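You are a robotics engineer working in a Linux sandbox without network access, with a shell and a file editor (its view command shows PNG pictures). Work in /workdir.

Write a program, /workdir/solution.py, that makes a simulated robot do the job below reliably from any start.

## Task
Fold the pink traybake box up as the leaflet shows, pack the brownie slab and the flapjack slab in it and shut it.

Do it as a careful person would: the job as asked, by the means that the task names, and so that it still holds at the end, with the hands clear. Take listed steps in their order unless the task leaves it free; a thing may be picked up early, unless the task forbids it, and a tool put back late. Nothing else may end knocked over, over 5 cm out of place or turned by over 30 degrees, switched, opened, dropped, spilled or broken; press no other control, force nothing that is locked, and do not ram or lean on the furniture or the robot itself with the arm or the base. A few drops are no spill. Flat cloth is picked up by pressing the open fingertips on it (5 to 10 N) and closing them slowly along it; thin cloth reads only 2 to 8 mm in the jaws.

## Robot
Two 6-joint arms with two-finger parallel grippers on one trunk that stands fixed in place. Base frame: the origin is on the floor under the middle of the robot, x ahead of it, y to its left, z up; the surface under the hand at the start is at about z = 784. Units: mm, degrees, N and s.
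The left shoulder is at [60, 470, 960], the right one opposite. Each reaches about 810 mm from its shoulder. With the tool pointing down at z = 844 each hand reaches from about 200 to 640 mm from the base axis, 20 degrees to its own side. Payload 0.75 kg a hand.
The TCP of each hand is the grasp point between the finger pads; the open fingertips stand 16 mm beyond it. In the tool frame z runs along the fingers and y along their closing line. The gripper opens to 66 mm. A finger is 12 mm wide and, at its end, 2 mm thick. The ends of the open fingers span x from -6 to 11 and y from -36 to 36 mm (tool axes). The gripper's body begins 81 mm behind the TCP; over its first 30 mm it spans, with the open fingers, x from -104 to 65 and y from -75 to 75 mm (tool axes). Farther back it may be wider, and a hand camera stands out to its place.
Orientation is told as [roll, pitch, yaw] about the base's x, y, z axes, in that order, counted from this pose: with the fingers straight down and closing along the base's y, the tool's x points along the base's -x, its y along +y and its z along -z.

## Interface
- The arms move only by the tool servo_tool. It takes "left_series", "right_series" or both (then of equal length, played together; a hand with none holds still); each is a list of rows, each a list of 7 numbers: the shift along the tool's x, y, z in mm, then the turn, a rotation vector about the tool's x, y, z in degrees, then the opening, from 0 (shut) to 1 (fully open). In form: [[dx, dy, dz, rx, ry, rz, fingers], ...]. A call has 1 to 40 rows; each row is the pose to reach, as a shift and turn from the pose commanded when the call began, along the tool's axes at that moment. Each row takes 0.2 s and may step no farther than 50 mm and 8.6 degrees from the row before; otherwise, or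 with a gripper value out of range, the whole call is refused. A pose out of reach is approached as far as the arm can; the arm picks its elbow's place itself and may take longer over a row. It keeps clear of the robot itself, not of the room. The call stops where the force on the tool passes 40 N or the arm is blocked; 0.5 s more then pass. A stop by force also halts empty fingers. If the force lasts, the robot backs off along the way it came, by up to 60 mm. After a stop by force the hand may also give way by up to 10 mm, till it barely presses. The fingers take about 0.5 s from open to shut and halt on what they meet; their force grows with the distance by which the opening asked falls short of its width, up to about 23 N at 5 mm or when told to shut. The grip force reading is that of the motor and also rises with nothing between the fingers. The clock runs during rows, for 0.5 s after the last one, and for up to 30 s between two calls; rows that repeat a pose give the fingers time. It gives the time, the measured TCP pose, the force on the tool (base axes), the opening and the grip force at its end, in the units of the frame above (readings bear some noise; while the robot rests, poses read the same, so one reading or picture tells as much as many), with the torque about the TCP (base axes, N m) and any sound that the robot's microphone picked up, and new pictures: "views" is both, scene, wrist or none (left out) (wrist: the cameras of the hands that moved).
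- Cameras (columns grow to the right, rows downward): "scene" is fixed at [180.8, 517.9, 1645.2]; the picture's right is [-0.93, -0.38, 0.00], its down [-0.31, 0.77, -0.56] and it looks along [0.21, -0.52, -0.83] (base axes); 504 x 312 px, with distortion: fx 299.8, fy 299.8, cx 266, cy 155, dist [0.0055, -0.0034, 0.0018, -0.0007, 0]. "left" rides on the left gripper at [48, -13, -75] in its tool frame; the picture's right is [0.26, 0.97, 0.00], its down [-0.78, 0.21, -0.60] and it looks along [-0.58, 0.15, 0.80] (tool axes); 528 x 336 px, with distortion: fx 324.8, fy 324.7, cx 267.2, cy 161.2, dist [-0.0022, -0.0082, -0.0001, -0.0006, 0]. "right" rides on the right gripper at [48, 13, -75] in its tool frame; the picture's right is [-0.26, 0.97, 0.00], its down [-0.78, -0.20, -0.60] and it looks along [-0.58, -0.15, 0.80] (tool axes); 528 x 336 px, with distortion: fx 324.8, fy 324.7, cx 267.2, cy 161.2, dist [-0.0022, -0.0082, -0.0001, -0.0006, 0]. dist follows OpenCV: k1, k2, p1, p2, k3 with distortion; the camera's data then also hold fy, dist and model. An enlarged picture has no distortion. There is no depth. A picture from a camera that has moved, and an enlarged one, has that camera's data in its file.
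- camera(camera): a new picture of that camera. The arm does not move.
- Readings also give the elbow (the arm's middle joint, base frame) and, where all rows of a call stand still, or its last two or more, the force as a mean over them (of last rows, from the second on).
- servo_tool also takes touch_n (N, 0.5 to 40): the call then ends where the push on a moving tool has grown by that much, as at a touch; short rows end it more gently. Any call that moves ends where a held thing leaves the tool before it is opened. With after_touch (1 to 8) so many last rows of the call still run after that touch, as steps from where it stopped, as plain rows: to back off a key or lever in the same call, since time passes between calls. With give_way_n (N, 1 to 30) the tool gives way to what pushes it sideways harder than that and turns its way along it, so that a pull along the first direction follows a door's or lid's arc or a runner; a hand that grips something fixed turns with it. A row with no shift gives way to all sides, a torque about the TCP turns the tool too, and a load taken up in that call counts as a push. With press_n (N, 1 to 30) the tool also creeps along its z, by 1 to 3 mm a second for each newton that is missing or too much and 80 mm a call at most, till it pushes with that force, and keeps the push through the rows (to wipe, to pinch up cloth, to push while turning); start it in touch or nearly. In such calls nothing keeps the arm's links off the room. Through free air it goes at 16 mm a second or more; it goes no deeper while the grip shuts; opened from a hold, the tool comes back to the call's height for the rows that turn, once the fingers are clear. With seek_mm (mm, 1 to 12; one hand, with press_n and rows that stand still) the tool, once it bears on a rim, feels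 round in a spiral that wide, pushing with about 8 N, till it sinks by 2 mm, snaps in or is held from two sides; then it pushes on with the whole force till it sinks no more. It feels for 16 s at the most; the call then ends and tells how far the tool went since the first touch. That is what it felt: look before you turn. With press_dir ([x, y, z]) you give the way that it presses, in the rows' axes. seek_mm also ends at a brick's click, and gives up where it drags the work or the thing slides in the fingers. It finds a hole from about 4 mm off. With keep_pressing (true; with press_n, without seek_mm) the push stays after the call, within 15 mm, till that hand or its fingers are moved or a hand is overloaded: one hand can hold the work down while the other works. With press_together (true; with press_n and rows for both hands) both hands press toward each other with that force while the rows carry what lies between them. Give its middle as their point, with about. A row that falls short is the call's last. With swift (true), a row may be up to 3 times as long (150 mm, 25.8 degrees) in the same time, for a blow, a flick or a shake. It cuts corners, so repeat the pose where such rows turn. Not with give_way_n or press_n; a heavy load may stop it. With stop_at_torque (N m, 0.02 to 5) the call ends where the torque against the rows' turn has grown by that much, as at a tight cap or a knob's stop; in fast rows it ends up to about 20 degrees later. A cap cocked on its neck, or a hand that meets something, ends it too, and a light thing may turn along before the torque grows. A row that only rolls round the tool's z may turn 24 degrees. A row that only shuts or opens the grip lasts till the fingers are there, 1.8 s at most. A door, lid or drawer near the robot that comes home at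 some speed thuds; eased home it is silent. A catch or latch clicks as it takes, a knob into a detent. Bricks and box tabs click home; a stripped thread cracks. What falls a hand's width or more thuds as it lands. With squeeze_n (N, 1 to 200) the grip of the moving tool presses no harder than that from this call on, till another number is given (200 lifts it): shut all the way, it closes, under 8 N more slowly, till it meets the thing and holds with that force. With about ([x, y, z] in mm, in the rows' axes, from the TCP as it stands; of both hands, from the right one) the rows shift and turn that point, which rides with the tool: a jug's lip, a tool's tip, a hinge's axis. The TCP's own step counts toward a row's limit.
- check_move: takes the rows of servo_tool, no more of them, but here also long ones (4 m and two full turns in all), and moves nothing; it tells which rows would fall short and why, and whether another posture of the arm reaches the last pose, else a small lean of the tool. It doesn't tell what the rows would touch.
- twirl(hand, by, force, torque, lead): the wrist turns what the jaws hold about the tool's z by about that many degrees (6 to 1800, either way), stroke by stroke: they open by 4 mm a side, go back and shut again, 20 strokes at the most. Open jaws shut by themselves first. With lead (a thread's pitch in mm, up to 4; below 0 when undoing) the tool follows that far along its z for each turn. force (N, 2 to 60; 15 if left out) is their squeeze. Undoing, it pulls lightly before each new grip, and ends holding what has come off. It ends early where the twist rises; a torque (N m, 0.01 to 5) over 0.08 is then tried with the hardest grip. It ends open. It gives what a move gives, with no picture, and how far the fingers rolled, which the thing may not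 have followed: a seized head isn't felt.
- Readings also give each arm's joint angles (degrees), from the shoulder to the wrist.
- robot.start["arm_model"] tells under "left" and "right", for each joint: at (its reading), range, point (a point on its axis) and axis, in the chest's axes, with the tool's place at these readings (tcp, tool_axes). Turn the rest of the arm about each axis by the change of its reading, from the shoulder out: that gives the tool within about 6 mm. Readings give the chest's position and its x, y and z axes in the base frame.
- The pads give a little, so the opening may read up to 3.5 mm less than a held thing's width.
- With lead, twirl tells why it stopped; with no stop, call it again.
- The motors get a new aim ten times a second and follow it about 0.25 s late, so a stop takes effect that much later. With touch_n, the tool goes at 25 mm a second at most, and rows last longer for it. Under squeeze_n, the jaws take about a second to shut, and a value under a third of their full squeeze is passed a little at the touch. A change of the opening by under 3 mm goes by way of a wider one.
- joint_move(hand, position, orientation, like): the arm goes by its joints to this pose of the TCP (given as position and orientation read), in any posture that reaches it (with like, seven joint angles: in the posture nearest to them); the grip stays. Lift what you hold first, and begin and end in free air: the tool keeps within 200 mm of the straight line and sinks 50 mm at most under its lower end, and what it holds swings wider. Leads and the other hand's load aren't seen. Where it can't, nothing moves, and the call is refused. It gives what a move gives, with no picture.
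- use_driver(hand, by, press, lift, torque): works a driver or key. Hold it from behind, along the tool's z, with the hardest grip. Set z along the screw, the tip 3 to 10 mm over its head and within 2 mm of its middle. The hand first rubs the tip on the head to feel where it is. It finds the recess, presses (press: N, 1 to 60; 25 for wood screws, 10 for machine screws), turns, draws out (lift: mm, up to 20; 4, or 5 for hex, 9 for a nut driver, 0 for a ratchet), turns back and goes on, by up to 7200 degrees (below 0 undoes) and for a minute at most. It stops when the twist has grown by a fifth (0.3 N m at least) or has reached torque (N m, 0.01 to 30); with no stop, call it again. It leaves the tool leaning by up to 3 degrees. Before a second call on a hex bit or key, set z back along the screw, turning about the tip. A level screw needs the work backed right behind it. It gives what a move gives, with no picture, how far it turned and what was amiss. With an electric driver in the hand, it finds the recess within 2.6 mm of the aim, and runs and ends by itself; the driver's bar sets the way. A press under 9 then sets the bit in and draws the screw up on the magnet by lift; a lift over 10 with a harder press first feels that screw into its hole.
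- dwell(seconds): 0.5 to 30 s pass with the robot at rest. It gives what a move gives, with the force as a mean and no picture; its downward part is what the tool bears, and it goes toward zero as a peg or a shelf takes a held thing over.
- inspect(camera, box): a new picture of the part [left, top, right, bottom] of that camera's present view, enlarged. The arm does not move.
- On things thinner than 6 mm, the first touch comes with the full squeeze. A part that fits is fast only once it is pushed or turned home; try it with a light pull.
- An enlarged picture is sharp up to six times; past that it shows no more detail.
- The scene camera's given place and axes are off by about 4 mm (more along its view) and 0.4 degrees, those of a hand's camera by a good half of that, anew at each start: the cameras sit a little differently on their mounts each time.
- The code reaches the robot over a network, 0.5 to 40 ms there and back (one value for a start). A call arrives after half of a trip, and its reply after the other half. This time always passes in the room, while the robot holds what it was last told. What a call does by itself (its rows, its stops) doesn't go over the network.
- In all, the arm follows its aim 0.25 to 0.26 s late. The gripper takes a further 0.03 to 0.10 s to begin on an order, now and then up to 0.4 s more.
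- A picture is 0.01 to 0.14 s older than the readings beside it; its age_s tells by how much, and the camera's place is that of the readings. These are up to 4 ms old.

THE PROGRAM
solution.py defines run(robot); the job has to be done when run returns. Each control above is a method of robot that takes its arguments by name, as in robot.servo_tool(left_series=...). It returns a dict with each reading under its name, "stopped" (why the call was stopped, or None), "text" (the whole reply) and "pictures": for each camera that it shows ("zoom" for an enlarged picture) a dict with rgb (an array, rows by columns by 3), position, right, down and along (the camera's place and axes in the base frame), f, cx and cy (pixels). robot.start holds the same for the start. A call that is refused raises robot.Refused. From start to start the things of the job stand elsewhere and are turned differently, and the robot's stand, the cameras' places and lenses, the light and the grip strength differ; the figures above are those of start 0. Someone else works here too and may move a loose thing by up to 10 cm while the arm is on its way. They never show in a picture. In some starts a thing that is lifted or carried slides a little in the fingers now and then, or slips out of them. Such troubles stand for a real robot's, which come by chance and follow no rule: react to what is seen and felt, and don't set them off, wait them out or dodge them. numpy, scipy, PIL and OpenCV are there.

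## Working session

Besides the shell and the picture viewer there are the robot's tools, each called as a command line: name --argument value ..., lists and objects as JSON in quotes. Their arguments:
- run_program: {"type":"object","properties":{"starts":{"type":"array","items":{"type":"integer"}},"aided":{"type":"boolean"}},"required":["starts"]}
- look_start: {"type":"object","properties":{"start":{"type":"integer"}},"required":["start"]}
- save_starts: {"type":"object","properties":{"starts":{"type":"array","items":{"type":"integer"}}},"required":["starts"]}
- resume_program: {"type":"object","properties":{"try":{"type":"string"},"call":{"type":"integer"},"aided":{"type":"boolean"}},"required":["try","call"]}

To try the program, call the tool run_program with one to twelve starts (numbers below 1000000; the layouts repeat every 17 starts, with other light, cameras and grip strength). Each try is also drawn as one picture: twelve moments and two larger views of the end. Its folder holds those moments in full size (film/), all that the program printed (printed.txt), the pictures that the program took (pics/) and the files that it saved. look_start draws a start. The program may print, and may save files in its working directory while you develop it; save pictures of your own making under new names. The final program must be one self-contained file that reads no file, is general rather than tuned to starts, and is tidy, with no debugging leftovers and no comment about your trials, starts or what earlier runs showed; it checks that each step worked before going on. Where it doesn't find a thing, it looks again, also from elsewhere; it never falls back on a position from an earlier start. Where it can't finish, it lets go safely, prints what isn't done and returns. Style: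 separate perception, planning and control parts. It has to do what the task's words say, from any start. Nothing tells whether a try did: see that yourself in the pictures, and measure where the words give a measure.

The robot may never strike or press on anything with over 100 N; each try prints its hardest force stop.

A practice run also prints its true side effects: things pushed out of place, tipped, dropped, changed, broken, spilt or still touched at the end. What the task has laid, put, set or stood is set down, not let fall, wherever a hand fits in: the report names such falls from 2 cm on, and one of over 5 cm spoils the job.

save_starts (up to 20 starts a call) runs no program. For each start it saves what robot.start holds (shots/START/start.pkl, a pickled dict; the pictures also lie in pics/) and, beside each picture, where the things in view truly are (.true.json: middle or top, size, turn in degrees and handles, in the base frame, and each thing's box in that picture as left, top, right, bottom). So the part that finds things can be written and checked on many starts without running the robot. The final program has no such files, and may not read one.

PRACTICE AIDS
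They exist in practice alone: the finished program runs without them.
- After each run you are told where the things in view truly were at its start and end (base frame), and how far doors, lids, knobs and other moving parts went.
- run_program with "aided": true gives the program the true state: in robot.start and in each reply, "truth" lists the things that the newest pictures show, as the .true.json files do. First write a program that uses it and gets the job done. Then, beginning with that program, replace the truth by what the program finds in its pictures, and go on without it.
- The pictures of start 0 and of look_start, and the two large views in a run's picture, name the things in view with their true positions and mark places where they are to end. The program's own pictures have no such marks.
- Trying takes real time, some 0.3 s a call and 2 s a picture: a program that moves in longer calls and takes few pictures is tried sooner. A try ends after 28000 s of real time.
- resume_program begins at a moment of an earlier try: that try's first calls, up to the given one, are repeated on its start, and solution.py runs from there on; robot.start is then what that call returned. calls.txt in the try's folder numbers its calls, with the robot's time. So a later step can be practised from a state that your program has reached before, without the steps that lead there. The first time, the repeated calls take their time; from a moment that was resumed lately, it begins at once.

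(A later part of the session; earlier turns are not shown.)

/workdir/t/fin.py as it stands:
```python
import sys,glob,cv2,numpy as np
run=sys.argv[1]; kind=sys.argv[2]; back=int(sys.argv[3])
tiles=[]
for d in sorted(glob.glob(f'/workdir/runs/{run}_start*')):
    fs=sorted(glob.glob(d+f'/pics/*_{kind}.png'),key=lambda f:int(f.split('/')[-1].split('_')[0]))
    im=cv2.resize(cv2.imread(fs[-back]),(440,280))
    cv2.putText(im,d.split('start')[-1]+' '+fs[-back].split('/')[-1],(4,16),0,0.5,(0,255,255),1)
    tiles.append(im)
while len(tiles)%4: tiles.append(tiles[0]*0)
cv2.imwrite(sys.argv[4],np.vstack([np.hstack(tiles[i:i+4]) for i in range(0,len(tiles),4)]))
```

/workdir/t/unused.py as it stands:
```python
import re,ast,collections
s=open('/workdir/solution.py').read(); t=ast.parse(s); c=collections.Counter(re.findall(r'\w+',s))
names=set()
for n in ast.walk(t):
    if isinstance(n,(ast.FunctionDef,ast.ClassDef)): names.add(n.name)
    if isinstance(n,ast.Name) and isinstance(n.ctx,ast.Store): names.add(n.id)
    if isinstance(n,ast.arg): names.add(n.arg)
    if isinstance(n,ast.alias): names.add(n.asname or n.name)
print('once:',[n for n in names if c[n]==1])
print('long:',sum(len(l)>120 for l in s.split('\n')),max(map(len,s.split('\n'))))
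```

View /workdir/pics/m.png

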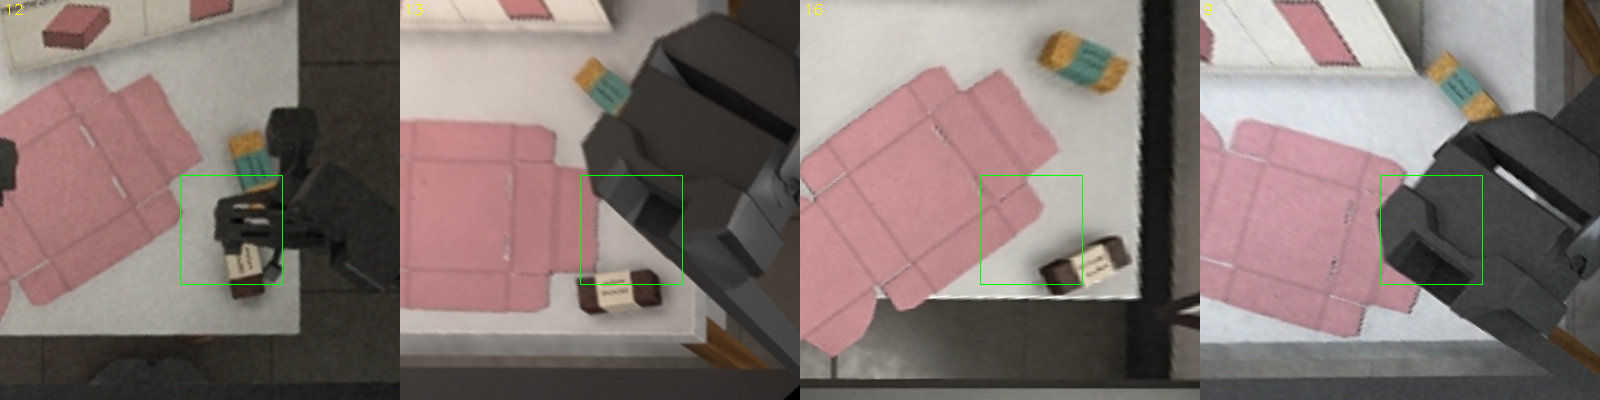

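```bash
cd /workdir; cat src/*.py > solution.py; awk 'length>120' solution.py; python3 t/unused.py; mkdir -p keep/r78; cp src/*.py keep/r78/
```

```text
once: ['run']
long: 0 120
```

run_program --starts '[166,167,168,169,170,171,172,173,174,175,176,177]'

```text
start 166: the program ran to its end; ended at 1173 s after 586 calls; force stops 0; side effects: none; picture: runs/078_start166/film.png
truly, at the start (base frame, mm): pink traybake box middle [423.0, 193.0, 785.0], turned -2.0 degrees; brownie slab middle [308.0, -47.0, 793.0], turned 98.0 degrees; pink traybake box inside top [423.0, 195.0, 787.0], turned -2.0 degrees; flapjack slab middle [595.0, -38.0, 793.0], turned -132.0 degrees; pink traybake box left back ear middle [315.0, 299.0, 785.0], turned to 0.0 degrees (shut 90.0, open 0.0); pink traybake box back wall middle [426.0, 299.0, 785.0], turned to -0.0 degrees (shut 90.0, open 0.0); pink traybake box left lid wing middle [330.0, 407.0, 785.0], turned to 0.0 degrees (shut 90.0, open 0.0); pink traybake box lid middle [429.0, 400.0, 785.0], turned to 0.0 degrees (shut 90.0, open 0.0); pink traybake box left side middle [312.0, 196.0, 785.0], turned to -0.0 degrees (shut 90.0, open 0.0); pink traybake box right back ear middle [537.0, 292.0, 785.0], turned to 0.0 degrees (shut 90.0, open 0.0); pink traybake box right lid wing middle [529.0, 401.0, 785.0], turned to 0.0 degrees (shut 90.0, open 0.0); pink traybake box lid flap middle [432.0, 496.0, 785.0], turned to 0.0 degrees (shut 90.0, open 0.0); pink traybake box right side middle [534.0, 190.0, 785.0], turned to -0.0 degrees (shut 90.0, open 0.0); pink traybake box left front ear middle [309.0, 94.0, 785.0], turned to -0.0 degrees (shut 90.0, open 0.0); pink traybake box front wall middle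 [420.0, 87.0, 785.0], turned to -0.0 degrees (shut 90.0, open 0.0); pink traybake box wall top middle [419.0, 54.0, 785.0], turned to -0.0 degrees (shut 90.0, open 0.0)
truly, at the end (base frame, mm): pink traybake box middle [406.0, -54.0, 785.0], turned 0.0 degrees; brownie slab middle [374.0, -50.0, 796.0], turned 90.0 degrees; flapjack slab middle [434.0, -51.0, 796.0], turned -91.0 degrees; pink traybake box wall top middle [406.0, -127.0, 844.0], turned to 87.9 degrees (shut 90.0, open 0.0); pink traybake box left front ear middle [353.0, -127.0, 815.0], turned to 89.6 degrees (shut 90.0, open 0.0); pink traybake box front wall middle [406.0, -130.0, 815.0], turned to 89.5 degrees (shut 90.0, open 0.0); pink traybake box inner wall middle [406.0, -123.0, 815.0], turned to 91.4 degrees (shut 90.0, open 0.0); pink traybake box lid flap middle [406.0, -119.0, 814.0], turned to 86.0 degrees (shut 90.0, open 0.0); pink traybake box lid middle [406.0, -47.0, 842.0], turned to 93.9 degrees (shut 90.0, open 0.0); pink traybake box left side middle [324.0, -53.0, 815.0], turned to 89.6 degrees (shut 90.0, open 0.0); pink traybake box left lid wing middle [331.0, -49.0, 819.0], turned to 95.7 degrees (shut 90.0, open 0.0)
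truly, parts that move: pink traybake box left back ear turns from 90 (shut) to 0 (open) degrees: 0 at the start, -32.6 to 145.8 on the way, 89.5 at the end; pink traybake box back wall turns from 90 (shut) to 0 (open) degrees: -0 at the start, -0.4 to 90.4 on the way, 88 at the end; pink traybake box left lid wing turns from 90 (shut) to 0 (open) degrees: 0 at the start, 0 to 160.6 on the way, 95.7 at the end; pink traybake box lid turns from 90 (shut) to 0 (open) degrees: 0 at the start, -0.1 to 93.9 on the way, 93.9 at the end; pink traybake box left side turns from 90 (shut) to 0 (open) degrees: -0 at the start, -0 to 148 on the way, 89.6 at the end; pink traybake box right back ear turns from 90 (shut) to 0 (open) degrees: 0 at the start, -27.9 to 145.3 on the way, 89.5 at the end; pink traybake box right lid wing turns from 90 (shut) to 0 (open) degrees: 0 at the start, 0 to 159.5 on the way, 95.1 at the end; pink traybake box lid flap turns from 90 (shut) to 0 (open) degrees: 0 at the start, 0 to 110.8 on the way, 86 at the end
The box is folded, packed and shut.

start 167: the program ran to its end; ended at 1199 s after 615 calls; force stops 0; side effects: none; picture: runs/078_start167/film.png
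truly, at the start (base frame, mm): pink traybake box middle [383.0, 103.0, 785.0], turned -12.0 degrees; brownie slab middle [419.0, -192.0, 793.0], turned 17.0 degrees; pink traybake box inside top [383.0, 104.0, 787.0], turned -12.0 degrees; flapjack slab middle [585.0, -175.0, 793.0], turned 48.0 degrees; pink traybake box back wall middle [405.0, 206.0, 785.0], turned to -0.0 degrees (shut 90.0, open 0.0); pink traybake box left back ear middle [296.0, 227.0, 785.0], turned to 0.0 degrees (shut 90.0, open 0.0); pink traybake box left side middle [274.0, 126.0, 785.0], turned to -0.0 degrees (shut 90.0, open 0.0); pink traybake box right back ear middle [513.0, 179.0, 785.0], turned to 0.0 degrees (shut 90.0, open 0.0); pink traybake box right side middle [491.0, 79.0, 785.0], turned to -0.0 degrees (shut 90.0, open 0.0); pink traybake box lid middle [427.0, 305.0, 785.0], turned to 0.0 degrees (shut 90.0, open 0.0); pink traybake box front wall middle [360.0, -1.0, 785.0], turned to -0.0 degrees (shut 90.0, open 0.0); pink traybake box left lid wing middle [331.0, 330.0, 785.0], turned to 0.0 degrees (shut 90.0, open 0.0); pink traybake box right lid wing middle [525.0, 287.0, 785.0], turned to 0.0 degrees (shut 90.0, open 0.0); pink traybake box left front ear middle [252.0, 26.0, 785.0], turned to -0.0 degrees (shut 90.0, open 0.0); pink traybake box wall top middle [353.0, -33.0, 785.0], turned to -0.0 degrees (shut 90.0, open 0.0); pink traybake box right front ear middle [469.0, -22.0, 785.0], turned to -0.0 degrees (shut 90.0, open 0.0)
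truly, at the end (base frame, mm): pink traybake box middle [403.0, -50.0, 785.0], turned 0.0 degrees; pink traybake box wall top middle [403.0, -123.0, 844.0], turned to 90.8 degrees (shut 90.0, open 0.0); pink traybake box front wall middle [402.0, -127.0, 815.0], turned to 89.5 degrees (shut 90.0, open 0.0); pink traybake box inner wall middle [403.0, -120.0, 815.0], turned to 88.5 degrees (shut 90.0, open 0.0); pink traybake box lid flap middle [403.0, -115.0, 813.0], turned to 85.2 degrees (shut 90.0, open 0.0); pink traybake box lid middle [403.0, -43.0, 841.0], turned to 94.6 degrees (shut 90.0, open 0.0); pink traybake box left side middle [321.0, -49.0, 815.0], turned to 89.7 degrees (shut 90.0, open 0.0); pink traybake box left lid wing middle [327.0, -45.0, 818.0], turned to 93.6 degrees (shut 90.0, open 0.0)
truly, parts that move: pink traybake box back wall turns from 90 (shut) to 0 (open) degrees: -0 at the start, -0.7 to 90.4 on the way, 88 at the end; pink traybake box left back ear turns from 90 (shut) to 0 (open) degrees: 0 at the start, -31.3 to 145.1 on the way, 89.5 at the end; pink traybake box left side turns from 90 (shut) to 0 (open) degrees: -0 at the start, -0 to 147.8 on the way, 89.7 at the end; pink traybake box right back ear turns from 90 (shut) to 0 (open) degrees: 0 at the start, -30.3 to 146.5 on the way, 89.5 at the end; pink traybake box right side turns from 90 (shut) to 0 (open) degrees: -0 at the start, -0 to 147.6 on the way, 89.7 at the end; pink traybake box lid turns from 90 (shut) to 0 (open) degrees: 0 at the start, -0.1 to 94.6 on the way, 94.6 at the end; pink traybake box front wall turns from 90 (shut) to 0 (open) degrees: -0 at the start, -0.2 to 90.4 on the way, 89.5 at the end; pink traybake box left lid wing turns from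 90 (shut) to 0 (open) degrees: 0 at the start, 0 to 157 on the way, 93.6 at the end
The box is folded, packed and shut.

start 168: the program ran to its end; ended at 1153 s after 573 calls; force stops 0; side effects: none; picture: runs/078_start168/film.png
truly, at the start (base frame, mm): pink traybake box middle [439.0, 98.0, 785.0], turned -8.0 degrees; brownie slab middle [360.0, -165.0, 793.0], turned 13.0 degrees; pink traybake box inside top [439.0, 100.0, 787.0], turned -8.0 degrees; flapjack slab middle [609.0, -148.0, 793.0], turned -152.0 degrees; pink traybake box left back ear middle [343.0, 215.0, 785.0], turned to 0.0 degrees (shut 90.0, open 0.0); pink traybake box back wall middle [453.0, 203.0, 785.0], turned to -0.0 degrees (shut 90.0, open 0.0); pink traybake box left side middle [329.0, 113.0, 785.0], turned to -0.0 degrees (shut 90.0, open 0.0); pink traybake box left lid wing middle [369.0, 320.0, 785.0], turned to 0.0 degrees (shut 90.0, open 0.0); pink traybake box lid middle [467.0, 303.0, 785.0], turned to 0.0 degrees (shut 90.0, open 0.0); pink traybake box left front ear middle [315.0, 11.0, 785.0], turned to -0.0 degrees (shut 90.0, open 0.0); pink traybake box right back ear middle [563.0, 184.0, 785.0], turned to 0.0 degrees (shut 90.0, open 0.0); pink traybake box front wall middle [424.0, -7.0, 785.0], turned to -0.0 degrees (shut 90.0, open 0.0); pink traybake box right side middle [549.0, 83.0, 785.0], turned to -0.0 degrees (shut 90.0, open 0.0); pink traybake box right lid wing middle [566.0, 293.0, 785.0], turned to 0.0 degrees (shut 90.0, open 0.0); pink traybake box wall top middle [420.0, -40.0, 785.0], turned to -0.0 degrees (shut 90.0, open 0.0); pink traybake box inner wall middle [415.0, -72.0, 785.0], turned to -0.0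 degrees (shut 90.0, open 0.0)
truly, at the end (base frame, mm): pink traybake box middle [402.0, -55.0, 785.0], turned -1.0 degrees; brownie slab middle [371.0, -53.0, 796.0], turned -92.0 degrees; flapjack slab middle [430.0, -54.0, 796.0], turned -91.0 degrees; pink traybake box wall top middle [401.0, -128.0, 844.0], turned to 91.1 degrees (shut 90.0, open 0.0); pink traybake box left front ear middle [349.0, -127.0, 815.0], turned to 89.6 degrees (shut 90.0, open 0.0); pink traybake box front wall middle [401.0, -132.0, 815.0], turned to 89.5 degrees (shut 90.0, open 0.0); bundled apron middle [418.0, 752.0, 844.0], turned -82.0 degrees; pink traybake box inner wall middle [401.0, -125.0, 815.0], turned to 88.2 degrees (shut 90.0, open 0.0); pink traybake box lid flap middle [401.0, -120.0, 814.0], turned to 85.7 degrees (shut 90.0, open 0.0); bundled apron middle [420.0, 765.0, 806.0], turned -90.0 degrees; pink traybake box lid middle [402.0, -48.0, 841.0], turned to 94.2 degrees (shut 90.0, open 0.0); pink traybake box left side middle [321.0, -53.0, 815.0], turned to 89.6 degrees (shut 90.0, open 0.0); pink traybake box left lid wing middle [327.0, -49.0, 819.0], turned to 95.4 degrees (shut 90.0, open 0.0)
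truly, parts that move: pink traybake box left back ear turns from 90 (shut) to 0 (open) degrees: 0 at the start, -30.6 to 146.6 on the way, 89.5 at the end; pink traybake box back wall turns from 90 (shut) to 0 (open) degrees: -0 at the start, -0.2 to 90.4 on the way, 88 at the end; pink traybake box left side turns from 90 (shut) to 0 (open) degrees: -0 at the start, -0 to 147.6 on the way, 89.6 at the end; pink traybake box left lid wing turns from 90 (shut) to 0 (open) degrees: 0 at the start, 0 to 160.4 on the way, 95.4 at the end; pink traybake box lid turns from 90 (shut) to 0 (open) degrees: 0 at the start, -0.1 to 94.2 on the way, 94.2 at the end; pink traybake box left front ear turns from 90 (shut) to 0 (open) degrees: -0 at the start, -30.7 to 144.3 on the way, 89.6 at the end; pink traybake box right back ear turns from 90 (shut) to 0 (open) degrees: 0 at the start, -27.9 to 145.2 on the way, 89.5 at the end; pink traybake box front wall turns from 90 (shut) to 0 (open) degrees: -0 at the start, -0.2 to 90.4 on the way, 89.5 at the end
The box is folded, packed and shut.

start 169: the program ran to its end; ended at 1171 s after 594 calls; force stops 0; side effects: none; picture: runs/078_start169/film.png
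truly, at the start (base frame, mm): pink traybake box middle [464.0, 130.0, 785.0], turned 36.0 degrees; brownie slab middle [349.0, -106.0, 793.0], turned -64.0 degrees; pink traybake box inside top [463.0, 131.0, 787.0], turned 36.0 degrees; flapjack slab middle [648.0, -100.0, 793.0], turned 64.0 degrees; pink traybake box left front ear middle [435.0, -18.0, 785.0], turned to -0.0 degrees (shut 90.0, open 0.0); pink traybake box left side middle [374.0, 64.0, 785.0], turned to -0.0 degrees (shut 90.0, open 0.0); pink traybake box left back ear middle [314.0, 147.0, 785.0], turned to 0.0 degrees (shut 90.0, open 0.0); pink traybake box left lid wing middle [260.0, 242.0, 785.0], turned to 0.0 degrees (shut 90.0, open 0.0); pink traybake box wall top middle [546.0, 17.0, 785.0], turned to -0.0 degrees (shut 90.0, open 0.0); pink traybake box front wall middle [526.0, 44.0, 785.0], turned to -0.0 degrees (shut 90.0, open 0.0); pink traybake box inner wall middle [565.0, -9.0, 785.0], turned to -0.0 degrees (shut 90.0, open 0.0); pink traybake box back wall middle [401.0, 216.0, 785.0], turned to -0.0 degrees (shut 90.0, open 0.0); pink traybake box lid middle [342.0, 297.0, 785.0], turned to -0.0 degrees (shut 90.0, open 0.0); pink traybake box lid flap middle [285.0, 375.0, 785.0], turned to 0.0 degrees (shut 90.0, open 0.0); pink traybake box right back ear middle [493.0, 278.0, 785.0], turned to 0.0 degrees (shut 90.0, open 0.0); pink traybake box right lid wing middle [420.0, 359.0, 785.0], turned to 0.0 degrees (shut 90.0, open 0.0)
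truly, at the end (base frame, mm): pink traybake box middle [401.0, -52.0, 785.0], turned 1.0 degrees; pink traybake box wall top middle [403.0, -126.0, 844.0], turned to 91.6 degrees (shut 90.0, open 0.0); pink traybake box front wall middle [403.0, -129.0, 815.0], turned to 89.5 degrees (shut 90.0, open 0.0); pink traybake box inner wall middle [403.0, -122.0, 815.0], turned to 87.7 degrees (shut 90.0, open 0.0); pink traybake box lid flap middle [403.0, -118.0, 813.0], turned to 85.3 degrees (shut 90.0, open 0.0); bundled apron middle [468.0, 802.0, 844.0], turned -82.0 degrees; pink traybake box lid middle [401.0, -45.0, 841.0], turned to 94.5 degrees (shut 90.0, open 0.0); pink traybake box left side middle [319.0, -54.0, 815.0], turned to 89.7 degrees (shut 90.0, open 0.0); pink traybake box left lid wing middle [326.0, -50.0, 818.0], turned to 94.9 degrees (shut 90.0, open 0.0)
truly, parts that move: pink traybake box left front ear turns from 90 (shut) to 0 (open) degrees: -0 at the start, -32.3 to 146.2 on the way, 89.6 at the end; pink traybake box left side turns from 90 (shut) to 0 (open) degrees: -0 at the start, -0 to 148 on the way, 89.7 at the end; pink traybake box left back ear turns from 90 (shut) to 0 (open) degrees: 0 at the start, -32.2 to 147.4 on the way, 89.5 at the end; pink traybake box left lid wing turns from 90 (shut) to 0 (open) degrees: 0 at the start, 0 to 159.5 on the way, 94.9 at the end; pink traybake box wall top turns from 90 (shut) to 0 (open) degrees: -0 at the start, -0 to 96.6 on the way, 91.6 at the end; pink traybake box front wall turns from 90 (shut) to 0 (open) degrees: -0 at the start, -0.2 to 90.4 on the way, 89.5 at the end; pink traybake box inner wall turns from 90 (shut) to 0 (open) degrees: -0 at the start, -0 to 100.1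 on the way, 87.7 at the end; pink traybake box back wall turns from 90 (shut) to 0 (open) degrees: -0 at the start, -0.5 to 90.4 on the way, 88 at the end
The box is folded, packed and shut.

start 170: the program ran to its end; ended at 1143 s after 579 calls; force stops 0; side effects: none; picture: runs/078_start170/film.png
truly, at the start (base frame, mm): pink traybake box middle [486.0, 55.0, 785.0], turned 19.0 degrees; brownie slab middle [382.0, -228.0, 793.0], turned 172.0 degrees; pink traybake box inside top [486.0, 57.0, 787.0], turned 19.0 degrees; flapjack slab middle [531.0, -239.0, 793.0], turned -131.0 degrees; bundled apron middle [468.0, 702.0, 844.0], turned -82.0 degrees; bundled apron middle [470.0, 715.0, 806.0], turned -90.0 degrees; pink traybake box left front ear middle [416.0, -79.0, 785.0], turned to -0.0 degrees (shut 90.0, open 0.0); pink traybake box inner wall middle [543.0, -107.0, 785.0], turned to -0.0 degrees (shut 90.0, open 0.0); pink traybake box wall top middle [532.0, -76.0, 785.0], turned to -0.0 degrees (shut 90.0, open 0.0); pink traybake box front wall middle [522.0, -45.0, 785.0], turned to -0.0 degrees (shut 90.0, open 0.0); pink traybake box left side middle [381.0, 18.0, 785.0], turned to -0.0 degrees (shut 90.0, open 0.0); pink traybake box lid flap middle [386.0, 341.0, 785.0], turned to 0.0 degrees (shut 90.0, open 0.0); pink traybake box left back ear middle [348.0, 115.0, 785.0], turned to 0.0 degrees (shut 90.0, open 0.0); pink traybake box right front ear middle [625.0, -5.0, 785.0], turned to -0.0 degrees (shut 90.0, open 0.0)
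truly, at the end (base frame, mm): pink traybake box middle [408.0, -52.0, 785.0], turned 1.0 degrees; bundled apron middle [468.0, 702.0, 844.0], turned -82.0 degrees; pink traybake box wall top middle [409.0, -125.0, 844.0], turned to 91.6 degrees (shut 90.0, open 0.0); pink traybake box front wall middle [409.0, -129.0, 815.0], turned to 89.5 degrees (shut 90.0, open 0.0); bundled apron middle [470.0, 715.0, 806.0], turned -90.0 degrees; pink traybake box inner wall middle [409.0, -122.0, 815.0], turned to 87.7 degrees (shut 90.0, open 0.0); pink traybake box lid flap middle [409.0, -117.0, 813.0], turned to 85.5 degrees (shut 90.0, open 0.0); pink traybake box lid middle [408.0, -45.0, 841.0], turned to 94.3 degrees (shut 90.0, open 0.0); pink traybake box left side middle [327.0, -53.0, 815.0], turned to 89.7 degrees (shut 90.0, open 0.0); pink traybake box left lid wing middle [333.0, -48.0, 819.0], turned to 94.3 degrees (shut 90.0, open 0.0)
truly, parts that move: pink traybake box left front ear turns from 90 (shut) to 0 (open) degrees: -0 at the start, -29.7 to 146.6 on the way, 89.6 at the end; pink traybake box inner wall turns from 90 (shut) to 0 (open) degrees: -0 at the start, -0 to 102.2 on the way, 87.7 at the end; pink traybake box wall top turns from 90 (shut) to 0 (open) degrees: -0 at the start, -0 to 96.4 on the way, 91.6 at the end; pink traybake box front wall turns from 90 (shut) to 0 (open) degrees: -0 at the start, -0.7 to 90.4 on the way, 89.5 at the end; pink traybake box left side turns from 90 (shut) to 0 (open) degrees: -0 at the start, -0 to 147.4 on the way, 89.7 at the end; pink traybake box lid flap turns from 90 (shut) to 0 (open) degrees: 0 at the start, 0 to 111.5 on the way, 85.5 at the end; pink traybake box left back ear turns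 from 90 (shut) to 0 (open) degrees: 0 at the start, -29.7 to 145.7 on the way, 89.5 at the end; pink traybake box right front ear turns from 90 (shut) to 0 (open) degrees: -0 at the start, -33.5 to 150.6 on the way, 89.6 at the end
The box is folded, packed and shut.

start 171: the program ran to its end; ended at 1158 s after 592 calls; force stops 0; side effects: none; picture: runs/078_start171/film.png
truly, at the start (base frame, mm): pink traybake box middle [423.0, 185.0, 785.0], turned -28.0 degrees; brownie slab middle [377.0, -137.0, 793.0], turned -18.0 degrees; pink traybake box inside top [424.0, 186.0, 787.0], turned -28.0 degrees; flapjack slab middle [548.0, -92.0, 793.0], turned 26.0 degrees; pink traybake box left side middle [325.0, 237.0, 785.0], turned to -0.0 degrees (shut 90.0, open 0.0); pink traybake box back wall middle [473.0, 279.0, 785.0], turned to -0.0 degrees (shut 90.0, open 0.0); pink traybake box left back ear middle [373.0, 327.0, 785.0], turned to 0.0 degrees (shut 90.0, open 0.0); pink traybake box front wall middle [374.0, 91.0, 785.0], turned to -0.0 degrees (shut 90.0, open 0.0); pink traybake box left front ear middle [277.0, 146.0, 785.0], turned to -0.0 degrees (shut 90.0, open 0.0); pink traybake box right side middle [522.0, 133.0, 785.0], turned to -0.0 degrees (shut 90.0, open 0.0); pink traybake box wall top middle [358.0, 62.0, 785.0], turned to -0.0 degrees (shut 90.0, open 0.0); pink traybake box right back ear middle [569.0, 224.0, 785.0], turned to 0.0 degrees (shut 90.0, open 0.0); pink traybake box inner wall middle [343.0, 33.0, 785.0], turned to -0.0 degrees (shut 90.0, open 0.0); pink traybake box right front ear middle [474.0, 43.0, 785.0], turned to -0.0 degrees (shut 90.0, open 0.0); pink traybake box lid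 middle [520.0, 368.0, 785.0], turned to 0.0 degrees (shut 90.0, open 0.0); pink traybake box left lid wing middle [433.0, 418.0, 785.0], turned to 0.0 degrees (shut 90.0, open 0.0)
truly, at the end (base frame, mm): pink traybake box middle [398.0, -56.0, 785.0], turned -1.0 degrees; brownie slab middle [365.0, -56.0, 796.0], turned -92.0 degrees; flapjack slab middle [427.0, -54.0, 796.0], turned 88.0 degrees; pink traybake box wall top middle [397.0, -130.0, 844.0], turned to 90.6 degrees (shut 90.0, open 0.0); pink traybake box front wall middle [397.0, -133.0, 815.0], turned to 89.5 degrees (shut 90.0, open 0.0); pink traybake box inner wall middle [397.0, -126.0, 815.0], turned to 88.7 degrees (shut 90.0, open 0.0); pink traybake box lid flap middle [397.0, -121.0, 813.0], turned to 85.4 degrees (shut 90.0, open 0.0); bundled apron middle [418.0, 802.0, 844.0], turned -82.0 degrees; pink traybake box lid middle [399.0, -49.0, 841.0], turned to 94.4 degrees (shut 90.0, open 0.0); pink traybake box left side middle [317.0, -55.0, 815.0], turned to 89.7 degrees (shut 90.0, open 0.0); pink traybake box left lid wing middle [323.0, -50.0, 818.0], turned to 94.2 degrees (shut 90.0, open 0.0); bundled apron middle [420.0, 815.0, 806.0], turned -90.0 degrees; pink traybake box right side middle [480.0, -57.0, 815.0], turned to 89.7 degrees (shut 90.0, open 0.0); pink traybake box right lid wing middle [473.0, -53.0, 818.0], turned to 95.4 degrees (shut 90.0, open 0.0)
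truly, parts that move: pink traybake box left side turns from 90 (shut) to 0 (open) degrees: -0 at the start, -0 to 149.3 on the way, 89.7 at the end; pink traybake box back wall turns from 90 (shut) to 0 (open) degrees: -0 at the start, -0.2 to 90.4 on the way, 88 at the end; pink traybake box left back ear turns from 90 (shut) to 0 (open) degrees: 0 at the start, -38.1 to 146.5 on the way, 89.5 at the end; pink traybake box front wall turns from 90 (shut) to 0 (open) degrees: -0 at the start, -0.2 to 90.4 on the way, 89.5 at the end; pink traybake box left front ear turns from 90 (shut) to 0 (open) degrees: -0 at the start, -38.1 to 143.9 on the way, 89.6 at the end; pink traybake box right side turns from 90 (shut) to 0 (open) degrees: -0 at the start, -0 to 146.8 on the way, 89.7 at the end; pink traybake box wall top turns from 90 (shut) to 0 (open) degrees: -0 at the start, -0 to 96.8 on the way, 90.6 at the end; pink traybake box right back ear turns from 90 (shut) to 0 (open) degrees: 0 at the start, -27.9 to 146.4 on the way, 89.5 at the end
The box is folded, packed and shut.

start 172: the program ran to its end; ended at 1220 s after 619 calls; force stops 0; side effects: none; picture: runs/078_start172/film.png
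truly, at the start (base frame, mm): pink traybake box middle [366.0, 107.0, 785.0], turned 7.0 degrees; brownie slab middle [353.0, -156.0, 793.0], turned 9.0 degrees; pink traybake box inside top [366.0, 109.0, 787.0], turned 7.0 degrees; flapjack slab middle [516.0, -170.0, 793.0], turned -22.0 degrees; pink traybake box left side middle [256.0, 93.0, 785.0], turned to -0.0 degrees (shut 90.0, open 0.0); pink traybake box back wall middle [353.0, 213.0, 785.0], turned to -0.0 degrees (shut 90.0, open 0.0); pink traybake box left back ear middle [243.0, 195.0, 785.0], turned to 0.0 degrees (shut 90.0, open 0.0); pink traybake box front wall middle [380.0, 2.0, 785.0], turned to -0.0 degrees (shut 90.0, open 0.0); pink traybake box right side middle [476.0, 121.0, 785.0], turned to -0.0 degrees (shut 90.0, open 0.0); pink traybake box left front ear middle [269.0, -9.0, 785.0], turned to -0.0 degrees (shut 90.0, open 0.0); pink traybake box right back ear middle [463.0, 223.0, 785.0], turned to 0.0 degrees (shut 90.0, open 0.0); pink traybake box wall top middle [384.0, -31.0, 785.0], turned to -0.0 degrees (shut 90.0, open 0.0); pink traybake box lid middle [340.0, 313.0, 785.0], turned to 0.0 degrees (shut 90.0, open 0.0); pink traybake box right front ear middle [489.0, 20.0, 785.0], turned to -0.0 degrees (shut 90.0, open 0.0); pink traybake box left lid wing middle [241.0, 304.0, 785.0], turned to 0.0 degrees (shut 90.0, open 0.0); pink traybake box inner wall middle [388.0, -63.0, 785.0], turned to -0.0 degrees (shut 90.0, open 0.0)
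truly, at the end (base frame, mm): pink traybake box middle [399.0, -55.0, 785.0], turned 1.0 degrees; pink traybake box wall top middle [400.0, -129.0, 844.0], turned to 91.1 degrees (shut 90.0, open 0.0); pink traybake box front wall middle [400.0, -132.0, 815.0], turned to 89.5 degrees (shut 90.0, open 0.0); bundled apron middle [418.0, 752.0, 844.0], turned -82.0 degrees; pink traybake box inner wall middle [400.0, -125.0, 815.0], turned to 88.2 degrees (shut 90.0, open 0.0); pink traybake box lid flap middle [400.0, -120.0, 813.0], turned to 85.4 degrees (shut 90.0, open 0.0); bundled apron middle [420.0, 765.0, 806.0], turned -90.0 degrees; pink traybake box lid middle [399.0, -48.0, 841.0], turned to 94.5 degrees (shut 90.0, open 0.0); pink traybake box left side middle [317.0, -56.0, 815.0], turned to 89.7 degrees (shut 90.0, open 0.0); pink traybake box left lid wing middle [323.0, -52.0, 818.0], turned to 93.9 degrees (shut 90.0, open 0.0)
truly, parts that move: pink traybake box left side turns from 90 (shut) to 0 (open) degrees: -0 at the start, -0 to 149.2 on the way, 89.7 at the end; pink traybake box back wall turns from 90 (shut) to 0 (open) degrees: -0 at the start, -0.2 to 90.4 on the way, 88 at the end; pink traybake box left back ear turns from 90 (shut) to 0 (open) degrees: 0 at the start, -37.7 to 146.2 on the way, 89.5 at the end; pink traybake box front wall turns from 90 (shut) to 0 (open) degrees: -0 at the start, -0.4 to 90.4 on the way, 89.5 at the end; pink traybake box right side turns from 90 (shut) to 0 (open) degrees: -0 at the start, -0 to 147.5 on the way, 89.7 at the end; pink traybake box left front ear turns from 90 (shut) to 0 (open) degrees: -0 at the start, -37.8 to 144.6 on the way, 89.6 at the end; pink traybake box right back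 ear turns from 90 (shut) to 0 (open) degrees: 0 at the start, -30.1 to 145.4 on the way, 89.5 at the end; pink traybake box wall top turns from 90 (shut) to 0 (open) degrees: -0 at the start, -0 to 96.2 on the way, 91.1 at the end
Trouble while trying to pack the brownie: the brownie isn't where it was
The box is folded, packed and shut.

start 173: the program ran to its end; ended at 1167 s after 580 calls; force stops 0; side effects: none; picture: runs/078_start173/film.png
truly, at the start (base frame, mm): pink traybake box middle [488.0, 165.0, 785.0], turned 7.0 degrees; brownie slab middle [420.0, -198.0, 793.0], turned -69.0 degrees; pink traybake box inside top [488.0, 167.0, 787.0], turned 7.0 degrees; flapjack slab middle [669.0, -210.0, 793.0], turned -129.0 degrees; pink traybake box left side middle [378.0, 152.0, 785.0], turned to -0.0 degrees (shut 90.0, open 0.0); pink traybake box left front ear middle [391.0, 50.0, 785.0], turned to -0.0 degrees (shut 90.0, open 0.0); pink traybake box left back ear middle [365.0, 253.0, 785.0], turned to 0.0 degrees (shut 90.0, open 0.0); pink traybake box front wall middle [502.0, 60.0, 785.0], turned to -0.0 degrees (shut 90.0, open 0.0); pink traybake box wall top middle [506.0, 27.0, 785.0], turned to -0.0 degrees (shut 90.0, open 0.0); pink traybake box back wall middle [475.0, 271.0, 785.0], turned to -0.0 degrees (shut 90.0, open 0.0); pink traybake box inner wall middle [510.0, -5.0, 785.0], turned to 0.0 degrees (shut 90.0, open 0.0); pink traybake box left lid wing middle [364.0, 362.0, 785.0], turned to 0.0 degrees (shut 90.0, open 0.0); pink traybake box right side middle [599.0, 179.0, 785.0], turned to -0.0 degrees (shut 90.0, open 0.0); pink traybake box lid middle [463.0, 371.0, 785.0], turned to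 0.0 degrees (shut 90.0, open 0.0); pink traybake box right front ear middle [611.0, 77.0, 785.0], turned to -0.0 degrees (shut 90.0, open 0.0); pink traybake box right back ear middle [586.0, 281.0, 785.0], turned to 0.0 degrees (shut 90.0, open 0.0)
truly, at the end (base frame, mm): pink traybake box middle [404.0, -53.0, 785.0], turned 1.0 degrees; brownie slab middle [376.0, -54.0, 796.0], turned -90.0 degrees; flapjack slab middle [433.0, -51.0, 796.0], turned -90.0 degrees; bundled apron middle [468.0, 702.0, 844.0], turned -82.0 degrees; pink traybake box wall top middle [405.0, -127.0, 844.0], turned to 91.7 degrees (shut 90.0, open 0.0); pink traybake box front wall middle [405.0, -130.0, 815.0], turned to 89.5 degrees (shut 90.0, open 0.0); bundled apron middle [470.0, 715.0, 806.0], turned -90.0 degrees; pink traybake box inner wall middle [405.0, -123.0, 815.0], turned to 87.6 degrees (shut 90.0, open 0.0); pink traybake box lid flap middle [405.0, -119.0, 813.0], turned to 85.3 degrees (shut 90.0, open 0.0); pink traybake box lid middle [404.0, -46.0, 841.0], turned to 94.5 degrees (shut 90.0, open 0.0); pink traybake box left side middle [323.0, -54.0, 815.0], turned to 89.7 degrees (shut 90.0, open 0.0); pink traybake box left lid wing middle [329.0, -50.0, 818.0], turned to 95.1 degrees (shut 90.0, open 0.0)
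truly, parts that move: pink traybake box left side turns from 90 (shut) to 0 (open) degrees: -0 at the start, -0 to 147.3 on the way, 89.7 at the end; pink traybake box left front ear turns from 90 (shut) to 0 (open) degrees: -0 at the start, -29.3 to 143.7 on the way, 89.6 at the end; pink traybake box left back ear turns from 90 (shut) to 0 (open) degrees: 0 at the start, -29.3 to 148 on the way, 89.5 at the end; pink traybake box front wall turns from 90 (shut) to 0 (open) degrees: -0 at the start, -0.2 to 90.4 on the way, 89.5 at the end; pink traybake box wall top turns from 90 (shut) to 0 (open) degrees: -0 at the start, -0 to 96.4 on the way, 91.7 at the end; pink traybake box back wall turns from 90 (shut) to 0 (open) degrees: -0 at the start, -0.5 to 90.4 on the way, 88 at the end; pink traybake box inner wall turns from 90 (shut) to 0 (open) degrees: 0 at the start, 0 to 107.4 on the way, 87.6 at the end; pink traybake box left lid wing turns from 90 (shut) to 0 (open) degrees: 0 at the start, 0 to 159.9 on the way, 95.1 at the end
The box is folded, packed and shut.

start 174: the program ran to its end; ended at 1175 s after 595 calls; force stops 0; side effects: none; picture: runs/078_start174/film.png
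truly, at the start (base frame, mm): pink traybake box middle [433.0, 104.0, 785.0], turned -10.0 degrees; brownie slab middle [402.0, -182.0, 793.0], turned -17.0 degrees; pink traybake box inside top [434.0, 106.0, 787.0], turned -10.0 degrees; flapjack slab middle [556.0, -166.0, 793.0], turned 112.0 degrees; pink traybake box left side middle [324.0, 124.0, 785.0], turned to -0.0 degrees (shut 90.0, open 0.0); pink traybake box left back ear middle [343.0, 225.0, 785.0], turned to 0.0 degrees (shut 90.0, open 0.0); pink traybake box back wall middle [453.0, 209.0, 785.0], turned to -0.0 degrees (shut 90.0, open 0.0); pink traybake box left front ear middle [306.0, 23.0, 785.0], turned to -0.0 degrees (shut 90.0, open 0.0); pink traybake box left lid wing middle [374.0, 329.0, 785.0], turned to 0.0 degrees (shut 90.0, open 0.0); pink traybake box front wall middle [414.0, 0.0, 785.0], turned to -0.0 degrees (shut 90.0, open 0.0); pink traybake box lid middle [471.0, 308.0, 785.0], turned to 0.0 degrees (shut 90.0, open 0.0); pink traybake box wall top middle [408.0, -33.0, 785.0], turned to -0.0 degrees (shut 90.0, open 0.0); pink traybake box right side middle [543.0, 84.0, 785.0], turned to -0.0 degrees (shut 90.0, open 0.0); pink traybake box right back ear middle [561.0, 185.0, 785.0], turned to 0.0 degrees (shut 90.0, open 0.0); pink traybake box inner wall middle [402.0, -65.0, 785.0], turned to -0.0 degrees (shut 90.0, open 0.0); pink traybake box right front ear middle [524.0, -17.0, 785.0], turned to -0.0 degrees (shut 90.0, open 0.0)
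truly, at the end (base frame, mm): pink traybake box middle [397.0, -65.0, 785.0], turned 0.0 degrees; brownie slab middle [369.0, -63.0, 796.0], turned -91.0 degrees; flapjack slab middle [427.0, -64.0, 796.0], turned 90.0 degrees; pink traybake box wall top middle [397.0, -138.0, 844.0], turned to 88.6 degrees (shut 90.0, open 0.0); pink traybake box left front ear middle [344.0, -138.0, 815.0], turned to 89.6 degrees (shut 90.0, open 0.0); pink traybake box front wall middle [397.0, -142.0, 815.0], turned to 89.5 degrees (shut 90.0, open 0.0); pink traybake box inner wall middle [397.0, -134.0, 815.0], turned to 90.7 degrees (shut 90.0, open 0.0); bundled apron middle [368.0, 752.0, 844.0], turned -82.0 degrees; pink traybake box lid flap middle [397.0, -130.0, 813.0], turned to 85.5 degrees (shut 90.0, open 0.0); bundled apron middle [370.0, 765.0, 806.0], turned -90.0 degrees; pink traybake box lid middle [397.0, -58.0, 841.0], turned to 94.3 degrees (shut 90.0, open 0.0); pink traybake box left side middle [316.0, -64.0, 815.0], turned to 89.7 degrees (shut 90.0, open 0.0); pink traybake box left lid wing middle [323.0, -60.0, 819.0], turned to 96.8 degrees (shut 90.0, open 0.0); pink traybake box right side middle [479.0, -65.0, 815.0], turned to 89.7 degrees (shut 90.0, open 0.0)
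truly, parts that move: pink traybake box left side turns from 90 (shut) to 0 (open) degrees: -0 at the start, -0 to 146.4 on the way, 89.7 at the end; pink traybake box left back ear turns from 90 (shut) to 0 (open) degrees: 0 at the start, -27.9 to 145.2 on the way, 89.5 at the end; pink traybake box back wall turns from 90 (shut) to 0 (open) degrees: -0 at the start, -1.6 to 90.4 on the way, 88 at the end; pink traybake box left front ear turns from 90 (shut) to 0 (open) degrees: -0 at the start, -27.9 to 144.6 on the way, 89.6 at the end; pink traybake box left lid wing turns from 90 (shut) to 0 (open) degrees: 0 at the start, 0 to 163.1 on the way, 96.8 at the end; pink traybake box front wall turns from 90 (shut) to 0 (open) degrees: -0 at the start, -0.2 to 90.4 on the way, 89.5 at the end; pink traybake box lid turns from 90 (shut) to 0 (open) degrees: 0 at the start, -0.4 to 94.3 on the way, 94.3 at the end; pink traybake box wall top turns from 90 (shut) to 0 (open) degrees: -0 at the start, -0 to 91.7 on the way, 88.6 at the end
The box is folded, packed and shut.

start 175: the program ran to its end; ended at 1283 s after 652 calls; force stops 0; side effects: none; picture: runs/078_start175/film.png
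truly, at the start (base frame, mm): pink traybake box middle [383.0, 44.0, 785.0], turned -20.0 degrees; brownie slab middle [400.0, -236.0, 793.0], turned 171.0 degrees; pink traybake box inside top [384.0, 45.0, 787.0], turned -20.0 degrees; flapjack slab middle [558.0, -186.0, 793.0], turned -142.0 degrees; pink traybake box left side middle [279.0, 82.0, 785.0], turned to -0.0 degrees (shut 90.0, open 0.0); pink traybake box front wall middle [347.0, -56.0, 785.0], turned to -0.0 degrees (shut 90.0, open 0.0); pink traybake box left front ear middle [244.0, -15.0, 785.0], turned to -0.0 degrees (shut 90.0, open 0.0); pink traybake box back wall middle [420.0, 144.0, 785.0], turned to -0.0 degrees (shut 90.0, open 0.0); pink traybake box left back ear middle [314.0, 178.0, 785.0], turned to 0.0 degrees (shut 90.0, open 0.0); pink traybake box wall top middle [336.0, -87.0, 785.0], turned to -0.0 degrees (shut 90.0, open 0.0); pink traybake box right side middle [488.0, 6.0, 785.0], turned to -0.0 degrees (shut 90.0, open 0.0); pink traybake box inner wall middle [325.0, -118.0, 785.0], turned to 0.0 degrees (shut 90.0, open 0.0); pink traybake box right front ear middle [453.0, -91.0, 785.0], turned to -0.0 degrees (shut 90.0, open 0.0); pink traybake box right back ear middle [523.0, 102.0, 785.0], turned to 0.0 degrees (shut 90.0, open 0.0); pink traybake box lid middle [454.0, 239.0, 785.0], turned to 0.0 degrees (shut 90.0, open 0.0); pink traybake box left lid wing middle [362.0, 276.0, 785.0], turned to 0.0 degrees (shut 90.0, open 0.0)
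truly, at the end (base frame, mm): pink traybake box middle [399.0, -45.0, 785.0], turned 1.0 degrees; brownie slab middle [371.0, -44.0, 796.0], turned 90.0 degrees; bundled apron middle [418.0, 702.0, 844.0], turned -82.0 degrees; bundled apron middle [420.0, 715.0, 806.0], turned -90.0 degrees; pink traybake box wall top middle [400.0, -119.0, 844.0], turned to 88.9 degrees (shut 90.0, open 0.0); pink traybake box left front ear middle [347.0, -119.0, 815.0], turned to 89.6 degrees (shut 90.0, open 0.0); pink traybake box front wall middle [400.0, -122.0, 815.0], turned to 89.5 degrees (shut 90.0, open 0.0); pink traybake box inner wall middle [400.0, -115.0, 815.0], turned to 90.4 degrees (shut 90.0, open 0.0); pink traybake box lid flap middle [400.0, -110.0, 815.0], turned to 86.2 degrees (shut 90.0, open 0.0); pink traybake box lid middle [399.0, -38.0, 842.0], turned to 93.7 degrees (shut 90.0, open 0.0); pink traybake box left side middle [317.0, -46.0, 815.0], turned to 89.5 degrees (shut 90.0, open 0.0); pink traybake box left lid wing middle [324.0, -42.0, 820.0], turned to 96.7 degrees (shut 90.0, open 0.0)
truly, parts that move: pink traybake box left side turns from 90 (shut) to 0 (open) degrees: -0 at the start, -0 to 150.8 on the way, 89.5 at the end; pink traybake box front wall turns from 90 (shut) to 0 (open) degrees: -0 at the start, -0.6 to 90.4 on the way, 89.5 at the end; pink traybake box left front ear turns from 90 (shut) to 0 (open) degrees: -0 at the start, -44 to 145 on the way, 89.6 at the end; pink traybake box back wall turns from 90 (shut) to 0 (open) degrees: -0 at the start, -0.5 to 90.4 on the way, 88 at the end; pink traybake box left back ear turns from 90 (shut) to 0 (open) degrees: 0 at the start, -43.9 to 147.1 on the way, 89.5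 at the end; pink traybake box wall top turns from 90 (shut) to 0 (open) degrees: -0 at the start, -0.5 to 96.7 on the way, 88.9 at the end; pink traybake box right side turns from 90 (shut) to 0 (open) degrees: -0 at the start, -0 to 148.2 on the way, 89.5 at the end; pink traybake box inner wall turns from 90 (shut) to 0 (open) degrees: 0 at the start, 0 to 109.1 on the way, 90.4 at the end
The box is folded, packed and shut.

start 176: the program ran to its end; ended at 1189 s after 594 calls; force stops 0; side effects: none; picture: runs/078_start176/film.png
truly, at the start (base frame, mm): pink traybake box middle [369.0, 133.0, 785.0], turned -10.0 degrees; brownie slab middle [342.0, -185.0, 793.0], turned 34.0 degrees; pink traybake box inside top [370.0, 134.0, 787.0], turned -10.0 degrees; flapjack slab middle [477.0, -157.0, 793.0], turned -172.0 degrees; pink traybake box left side middle [260.0, 152.0, 785.0], turned to -0.0 degrees (shut 90.0, open 0.0); pink traybake box inner wall middle [339.0, -36.0, 785.0], turned to -0.0 degrees (shut 90.0, open 0.0); pink traybake box left front ear middle [242.0, 51.0, 785.0], turned to -0.0 degrees (shut 90.0, open 0.0); pink traybake box wall top middle [345.0, -4.0, 785.0], turned to -0.0 degrees (shut 90.0, open 0.0); pink traybake box front wall middle [351.0, 28.0, 785.0], turned to -0.0 degrees (shut 90.0, open 0.0); pink traybake box left back ear middle [278.0, 253.0, 785.0], turned to 0.0 degrees (shut 90.0, open 0.0); pink traybake box back wall middle [388.0, 237.0, 785.0], turned to -0.0 degrees (shut 90.0, open 0.0); pink traybake box right front ear middle [461.0, 12.0, 785.0], turned to -0.0 degrees (shut 90.0, open 0.0); pink traybake box right side middle [479.0, 113.0, 785.0], turned to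 -0.0 degrees (shut 90.0, open 0.0); pink traybake box left lid wing middle [308.0, 357.0, 785.0], turned to 0.0 degrees (shut 90.0, open 0.0); pink traybake box right back ear middle [497.0, 214.0, 785.0], turned to 0.0 degrees (shut 90.0, open 0.0); pink traybake box lid middle [406.0, 337.0, 785.0], turned to 0.0 degrees (shut 90.0, open 0.0)
truly, at the end (base frame, mm): pink traybake box middle [400.0, -53.0, 785.0], turned -1.0 degrees; pink traybake box wall top middle [399.0, -127.0, 844.0], turned to 91.8 degrees (shut 90.0, open 0.0); pink traybake box left front ear middle [347.0, -126.0, 815.0], turned to 89.6 degrees (shut 90.0, open 0.0); pink traybake box front wall middle [399.0, -130.0, 815.0], turned to 89.5 degrees (shut 90.0, open 0.0); pink traybake box inner wall middle [399.0, -123.0, 815.0], turned to 87.5 degrees (shut 90.0, open 0.0); pink traybake box lid flap middle [399.0, -118.0, 813.0], turned to 85.2 degrees (shut 90.0, open 0.0); pink traybake box lid middle [400.0, -46.0, 841.0], turned to 94.6 degrees (shut 90.0, open 0.0); pink traybake box left side middle [318.0, -52.0, 815.0], turned to 89.7 degrees (shut 90.0, open 0.0); pink traybake box left lid wing middle [324.0, -48.0, 818.0], turned to 94.3 degrees (shut 90.0, open 0.0)
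truly, parts that move: pink traybake box left side turns from 90 (shut) to 0 (open) degrees: -0 at the start, -0 to 149 on the way, 89.7 at the end; pink traybake box inner wall turns from 90 (shut) to 0 (open) degrees: -0 at the start, -0 to 101.5 on the way, 87.5 at the end; pink traybake box left front ear turns from 90 (shut) to 0 (open) degrees: -0 at the start, -36.9 to 145.8 on the way, 89.6 at the end; pink traybake box wall top turns from 90 (shut) to 0 (open) degrees: -0 at the start, -0 to 96.3 on the way, 91.8 at the end; pink traybake box front wall turns from 90 (shut) to 0 (open) degrees: -0 at the start, -0.8 to 90.4 on the way, 89.5 at the end; pink traybake box left back ear turns from 90 (shut) to 0 (open) degrees: 0 at the start, -36.8 to 146.4 on the way, 89.5 at the end; pink traybake box back wall turns from 90 (shut) to 0 (open) degrees: -0 at the start, -0.5 to 90.4 on the way, 88 at the end; pink traybake box right front ear turns from 90 (shut) to 0 (open) degrees: -0 at the start, -25.6 to 149.5 on the way, 89.6 at the end
The box is folded, packed and shut.

start 177: the program ran to its end; ended at 1166 s after 584 calls; force stops 0; side effects: none; picture: runs/078_start177/film.png
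truly, at the start (base frame, mm): pink traybake box middle [369.0, 90.0, 785.0], turned -27.0 degrees; brownie slab middle [280.0, -239.0, 793.0], turned -98.0 degrees; pink traybake box inside top [369.0, 91.0, 787.0], turned -27.0 degrees; flapjack slab middle [533.0, -222.0, 793.0], turned -16.0 degrees; pink traybake box left side middle [269.0, 140.0, 785.0], turned to -0.0 degrees (shut 90.0, open 0.0); pink traybake box front wall middle [321.0, -5.0, 785.0], turned to -0.0 degrees (shut 90.0, open 0.0); pink traybake box back wall middle [417.0, 185.0, 785.0], turned to -0.0 degrees (shut 90.0, open 0.0); pink traybake box left front ear middle [223.0, 48.0, 785.0], turned to -0.0 degrees (shut 90.0, open 0.0); pink traybake box left back ear middle [316.0, 231.0, 785.0], turned to 0.0 degrees (shut 90.0, open 0.0); pink traybake box wall top middle [306.0, -34.0, 785.0], turned to -0.0 degrees (shut 90.0, open 0.0); pink traybake box right side middle [468.0, 40.0, 785.0], turned to -0.0 degrees (shut 90.0, open 0.0); pink traybake box inner wall middle [291.0, -63.0, 785.0], turned to -0.0 degrees (shut 90.0, open 0.0); pink traybake box right front ear middle [421.0, -52.0, 785.0], turned to -0.0 degrees (shut 90.0, open 0.0); pink traybake box right back ear middle [514.0, 131.0, 785.0], turned to 0.0 degrees (shut 90.0, open 0.0); pink traybake box lid middle [462.0, 275.0, 785.0], turned to 0.0 degrees (shut 90.0, open 0.0); pink traybake box left lid wing middle [375.0, 323.0, 785.0], turned to 0.0 degrees (shut 90.0, open 0.0)
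truly, at the end (base frame, mm): pink traybake box middle [396.0, -55.0, 785.0], turned 0.0 degrees; brownie slab middle [360.0, -51.0, 796.0], turned -92.0 degrees; bundled apron middle [368.0, 702.0, 844.0], turned -82.0 degrees; bundled apron middle [370.0, 715.0, 806.0], turned -90.0 degrees; pink traybake box wall top middle [396.0, -128.0, 844.0], turned to 90.3 degrees (shut 90.0, open 0.0); pink traybake box front wall middle [396.0, -132.0, 815.0], turned to 89.5 degrees (shut 90.0, open 0.0); pink traybake box inner wall middle [396.0, -124.0, 815.0], turned to 89.0 degrees (shut 90.0, open 0.0); pink traybake box lid flap middle [396.0, -120.0, 814.0], turned to 85.8 degrees (shut 90.0, open 0.0); pink traybake box lid middle [396.0, -48.0, 841.0], turned to 94.1 degrees (shut 90.0, open 0.0); pink traybake box left side middle [314.0, -55.0, 815.0], turned to 89.6 degrees (shut 90.0, open 0.0); pink traybake box left lid wing middle [320.0, -51.0, 819.0], turned to 94.4 degrees (shut 90.0, open 0.0)
truly, parts that move: pink traybake box left side turns from 90 (shut) to 0 (open) degrees: -0 at the start, -0 to 147.2 on the way, 89.6 at the end; pink traybake box front wall turns from 90 (shut) to 0 (open) degrees: -0 at the start, -0.2 to 90.4 on the way, 89.5 at the end; pink traybake box back wall turns from 90 (shut) to 0 (open) degrees: -0 at the start, -0.5 to 90.4 on the way, 88 at the end; pink traybake box left front ear turns from 90 (shut) to 0 (open) degrees: -0 at the start, -28.8 to 145.1 on the way, 89.6 at the end; pink traybake box left back ear turns from 90 (shut) to 0 (open) degrees: 0 at the start, -28.8 to 145.6 on the way, 89.5 at the end; pink traybake box wall top turns from 90 (shut) to 0 (open) degrees: -0 at the start, -0 to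 97.1 on the way, 90.3 at the end; pink traybake box right side turns from 90 (shut) to 0 (open) degrees: -0 at the start, -0 to 147 on the way, 89.6 at the end; pink traybake box inner wall turns from 90 (shut) to 0 (open) degrees: -0 at the start, -0 to 109.8 on the way, 89 at the end
The box is folded, packed and shut.
```

```bash
cd /workdir; python3 t/fin.py 078 left 1 pics/f1.png; python3 t/fin.py 078 zoom 2 pics/f2.png
```

```text
(no output)
```

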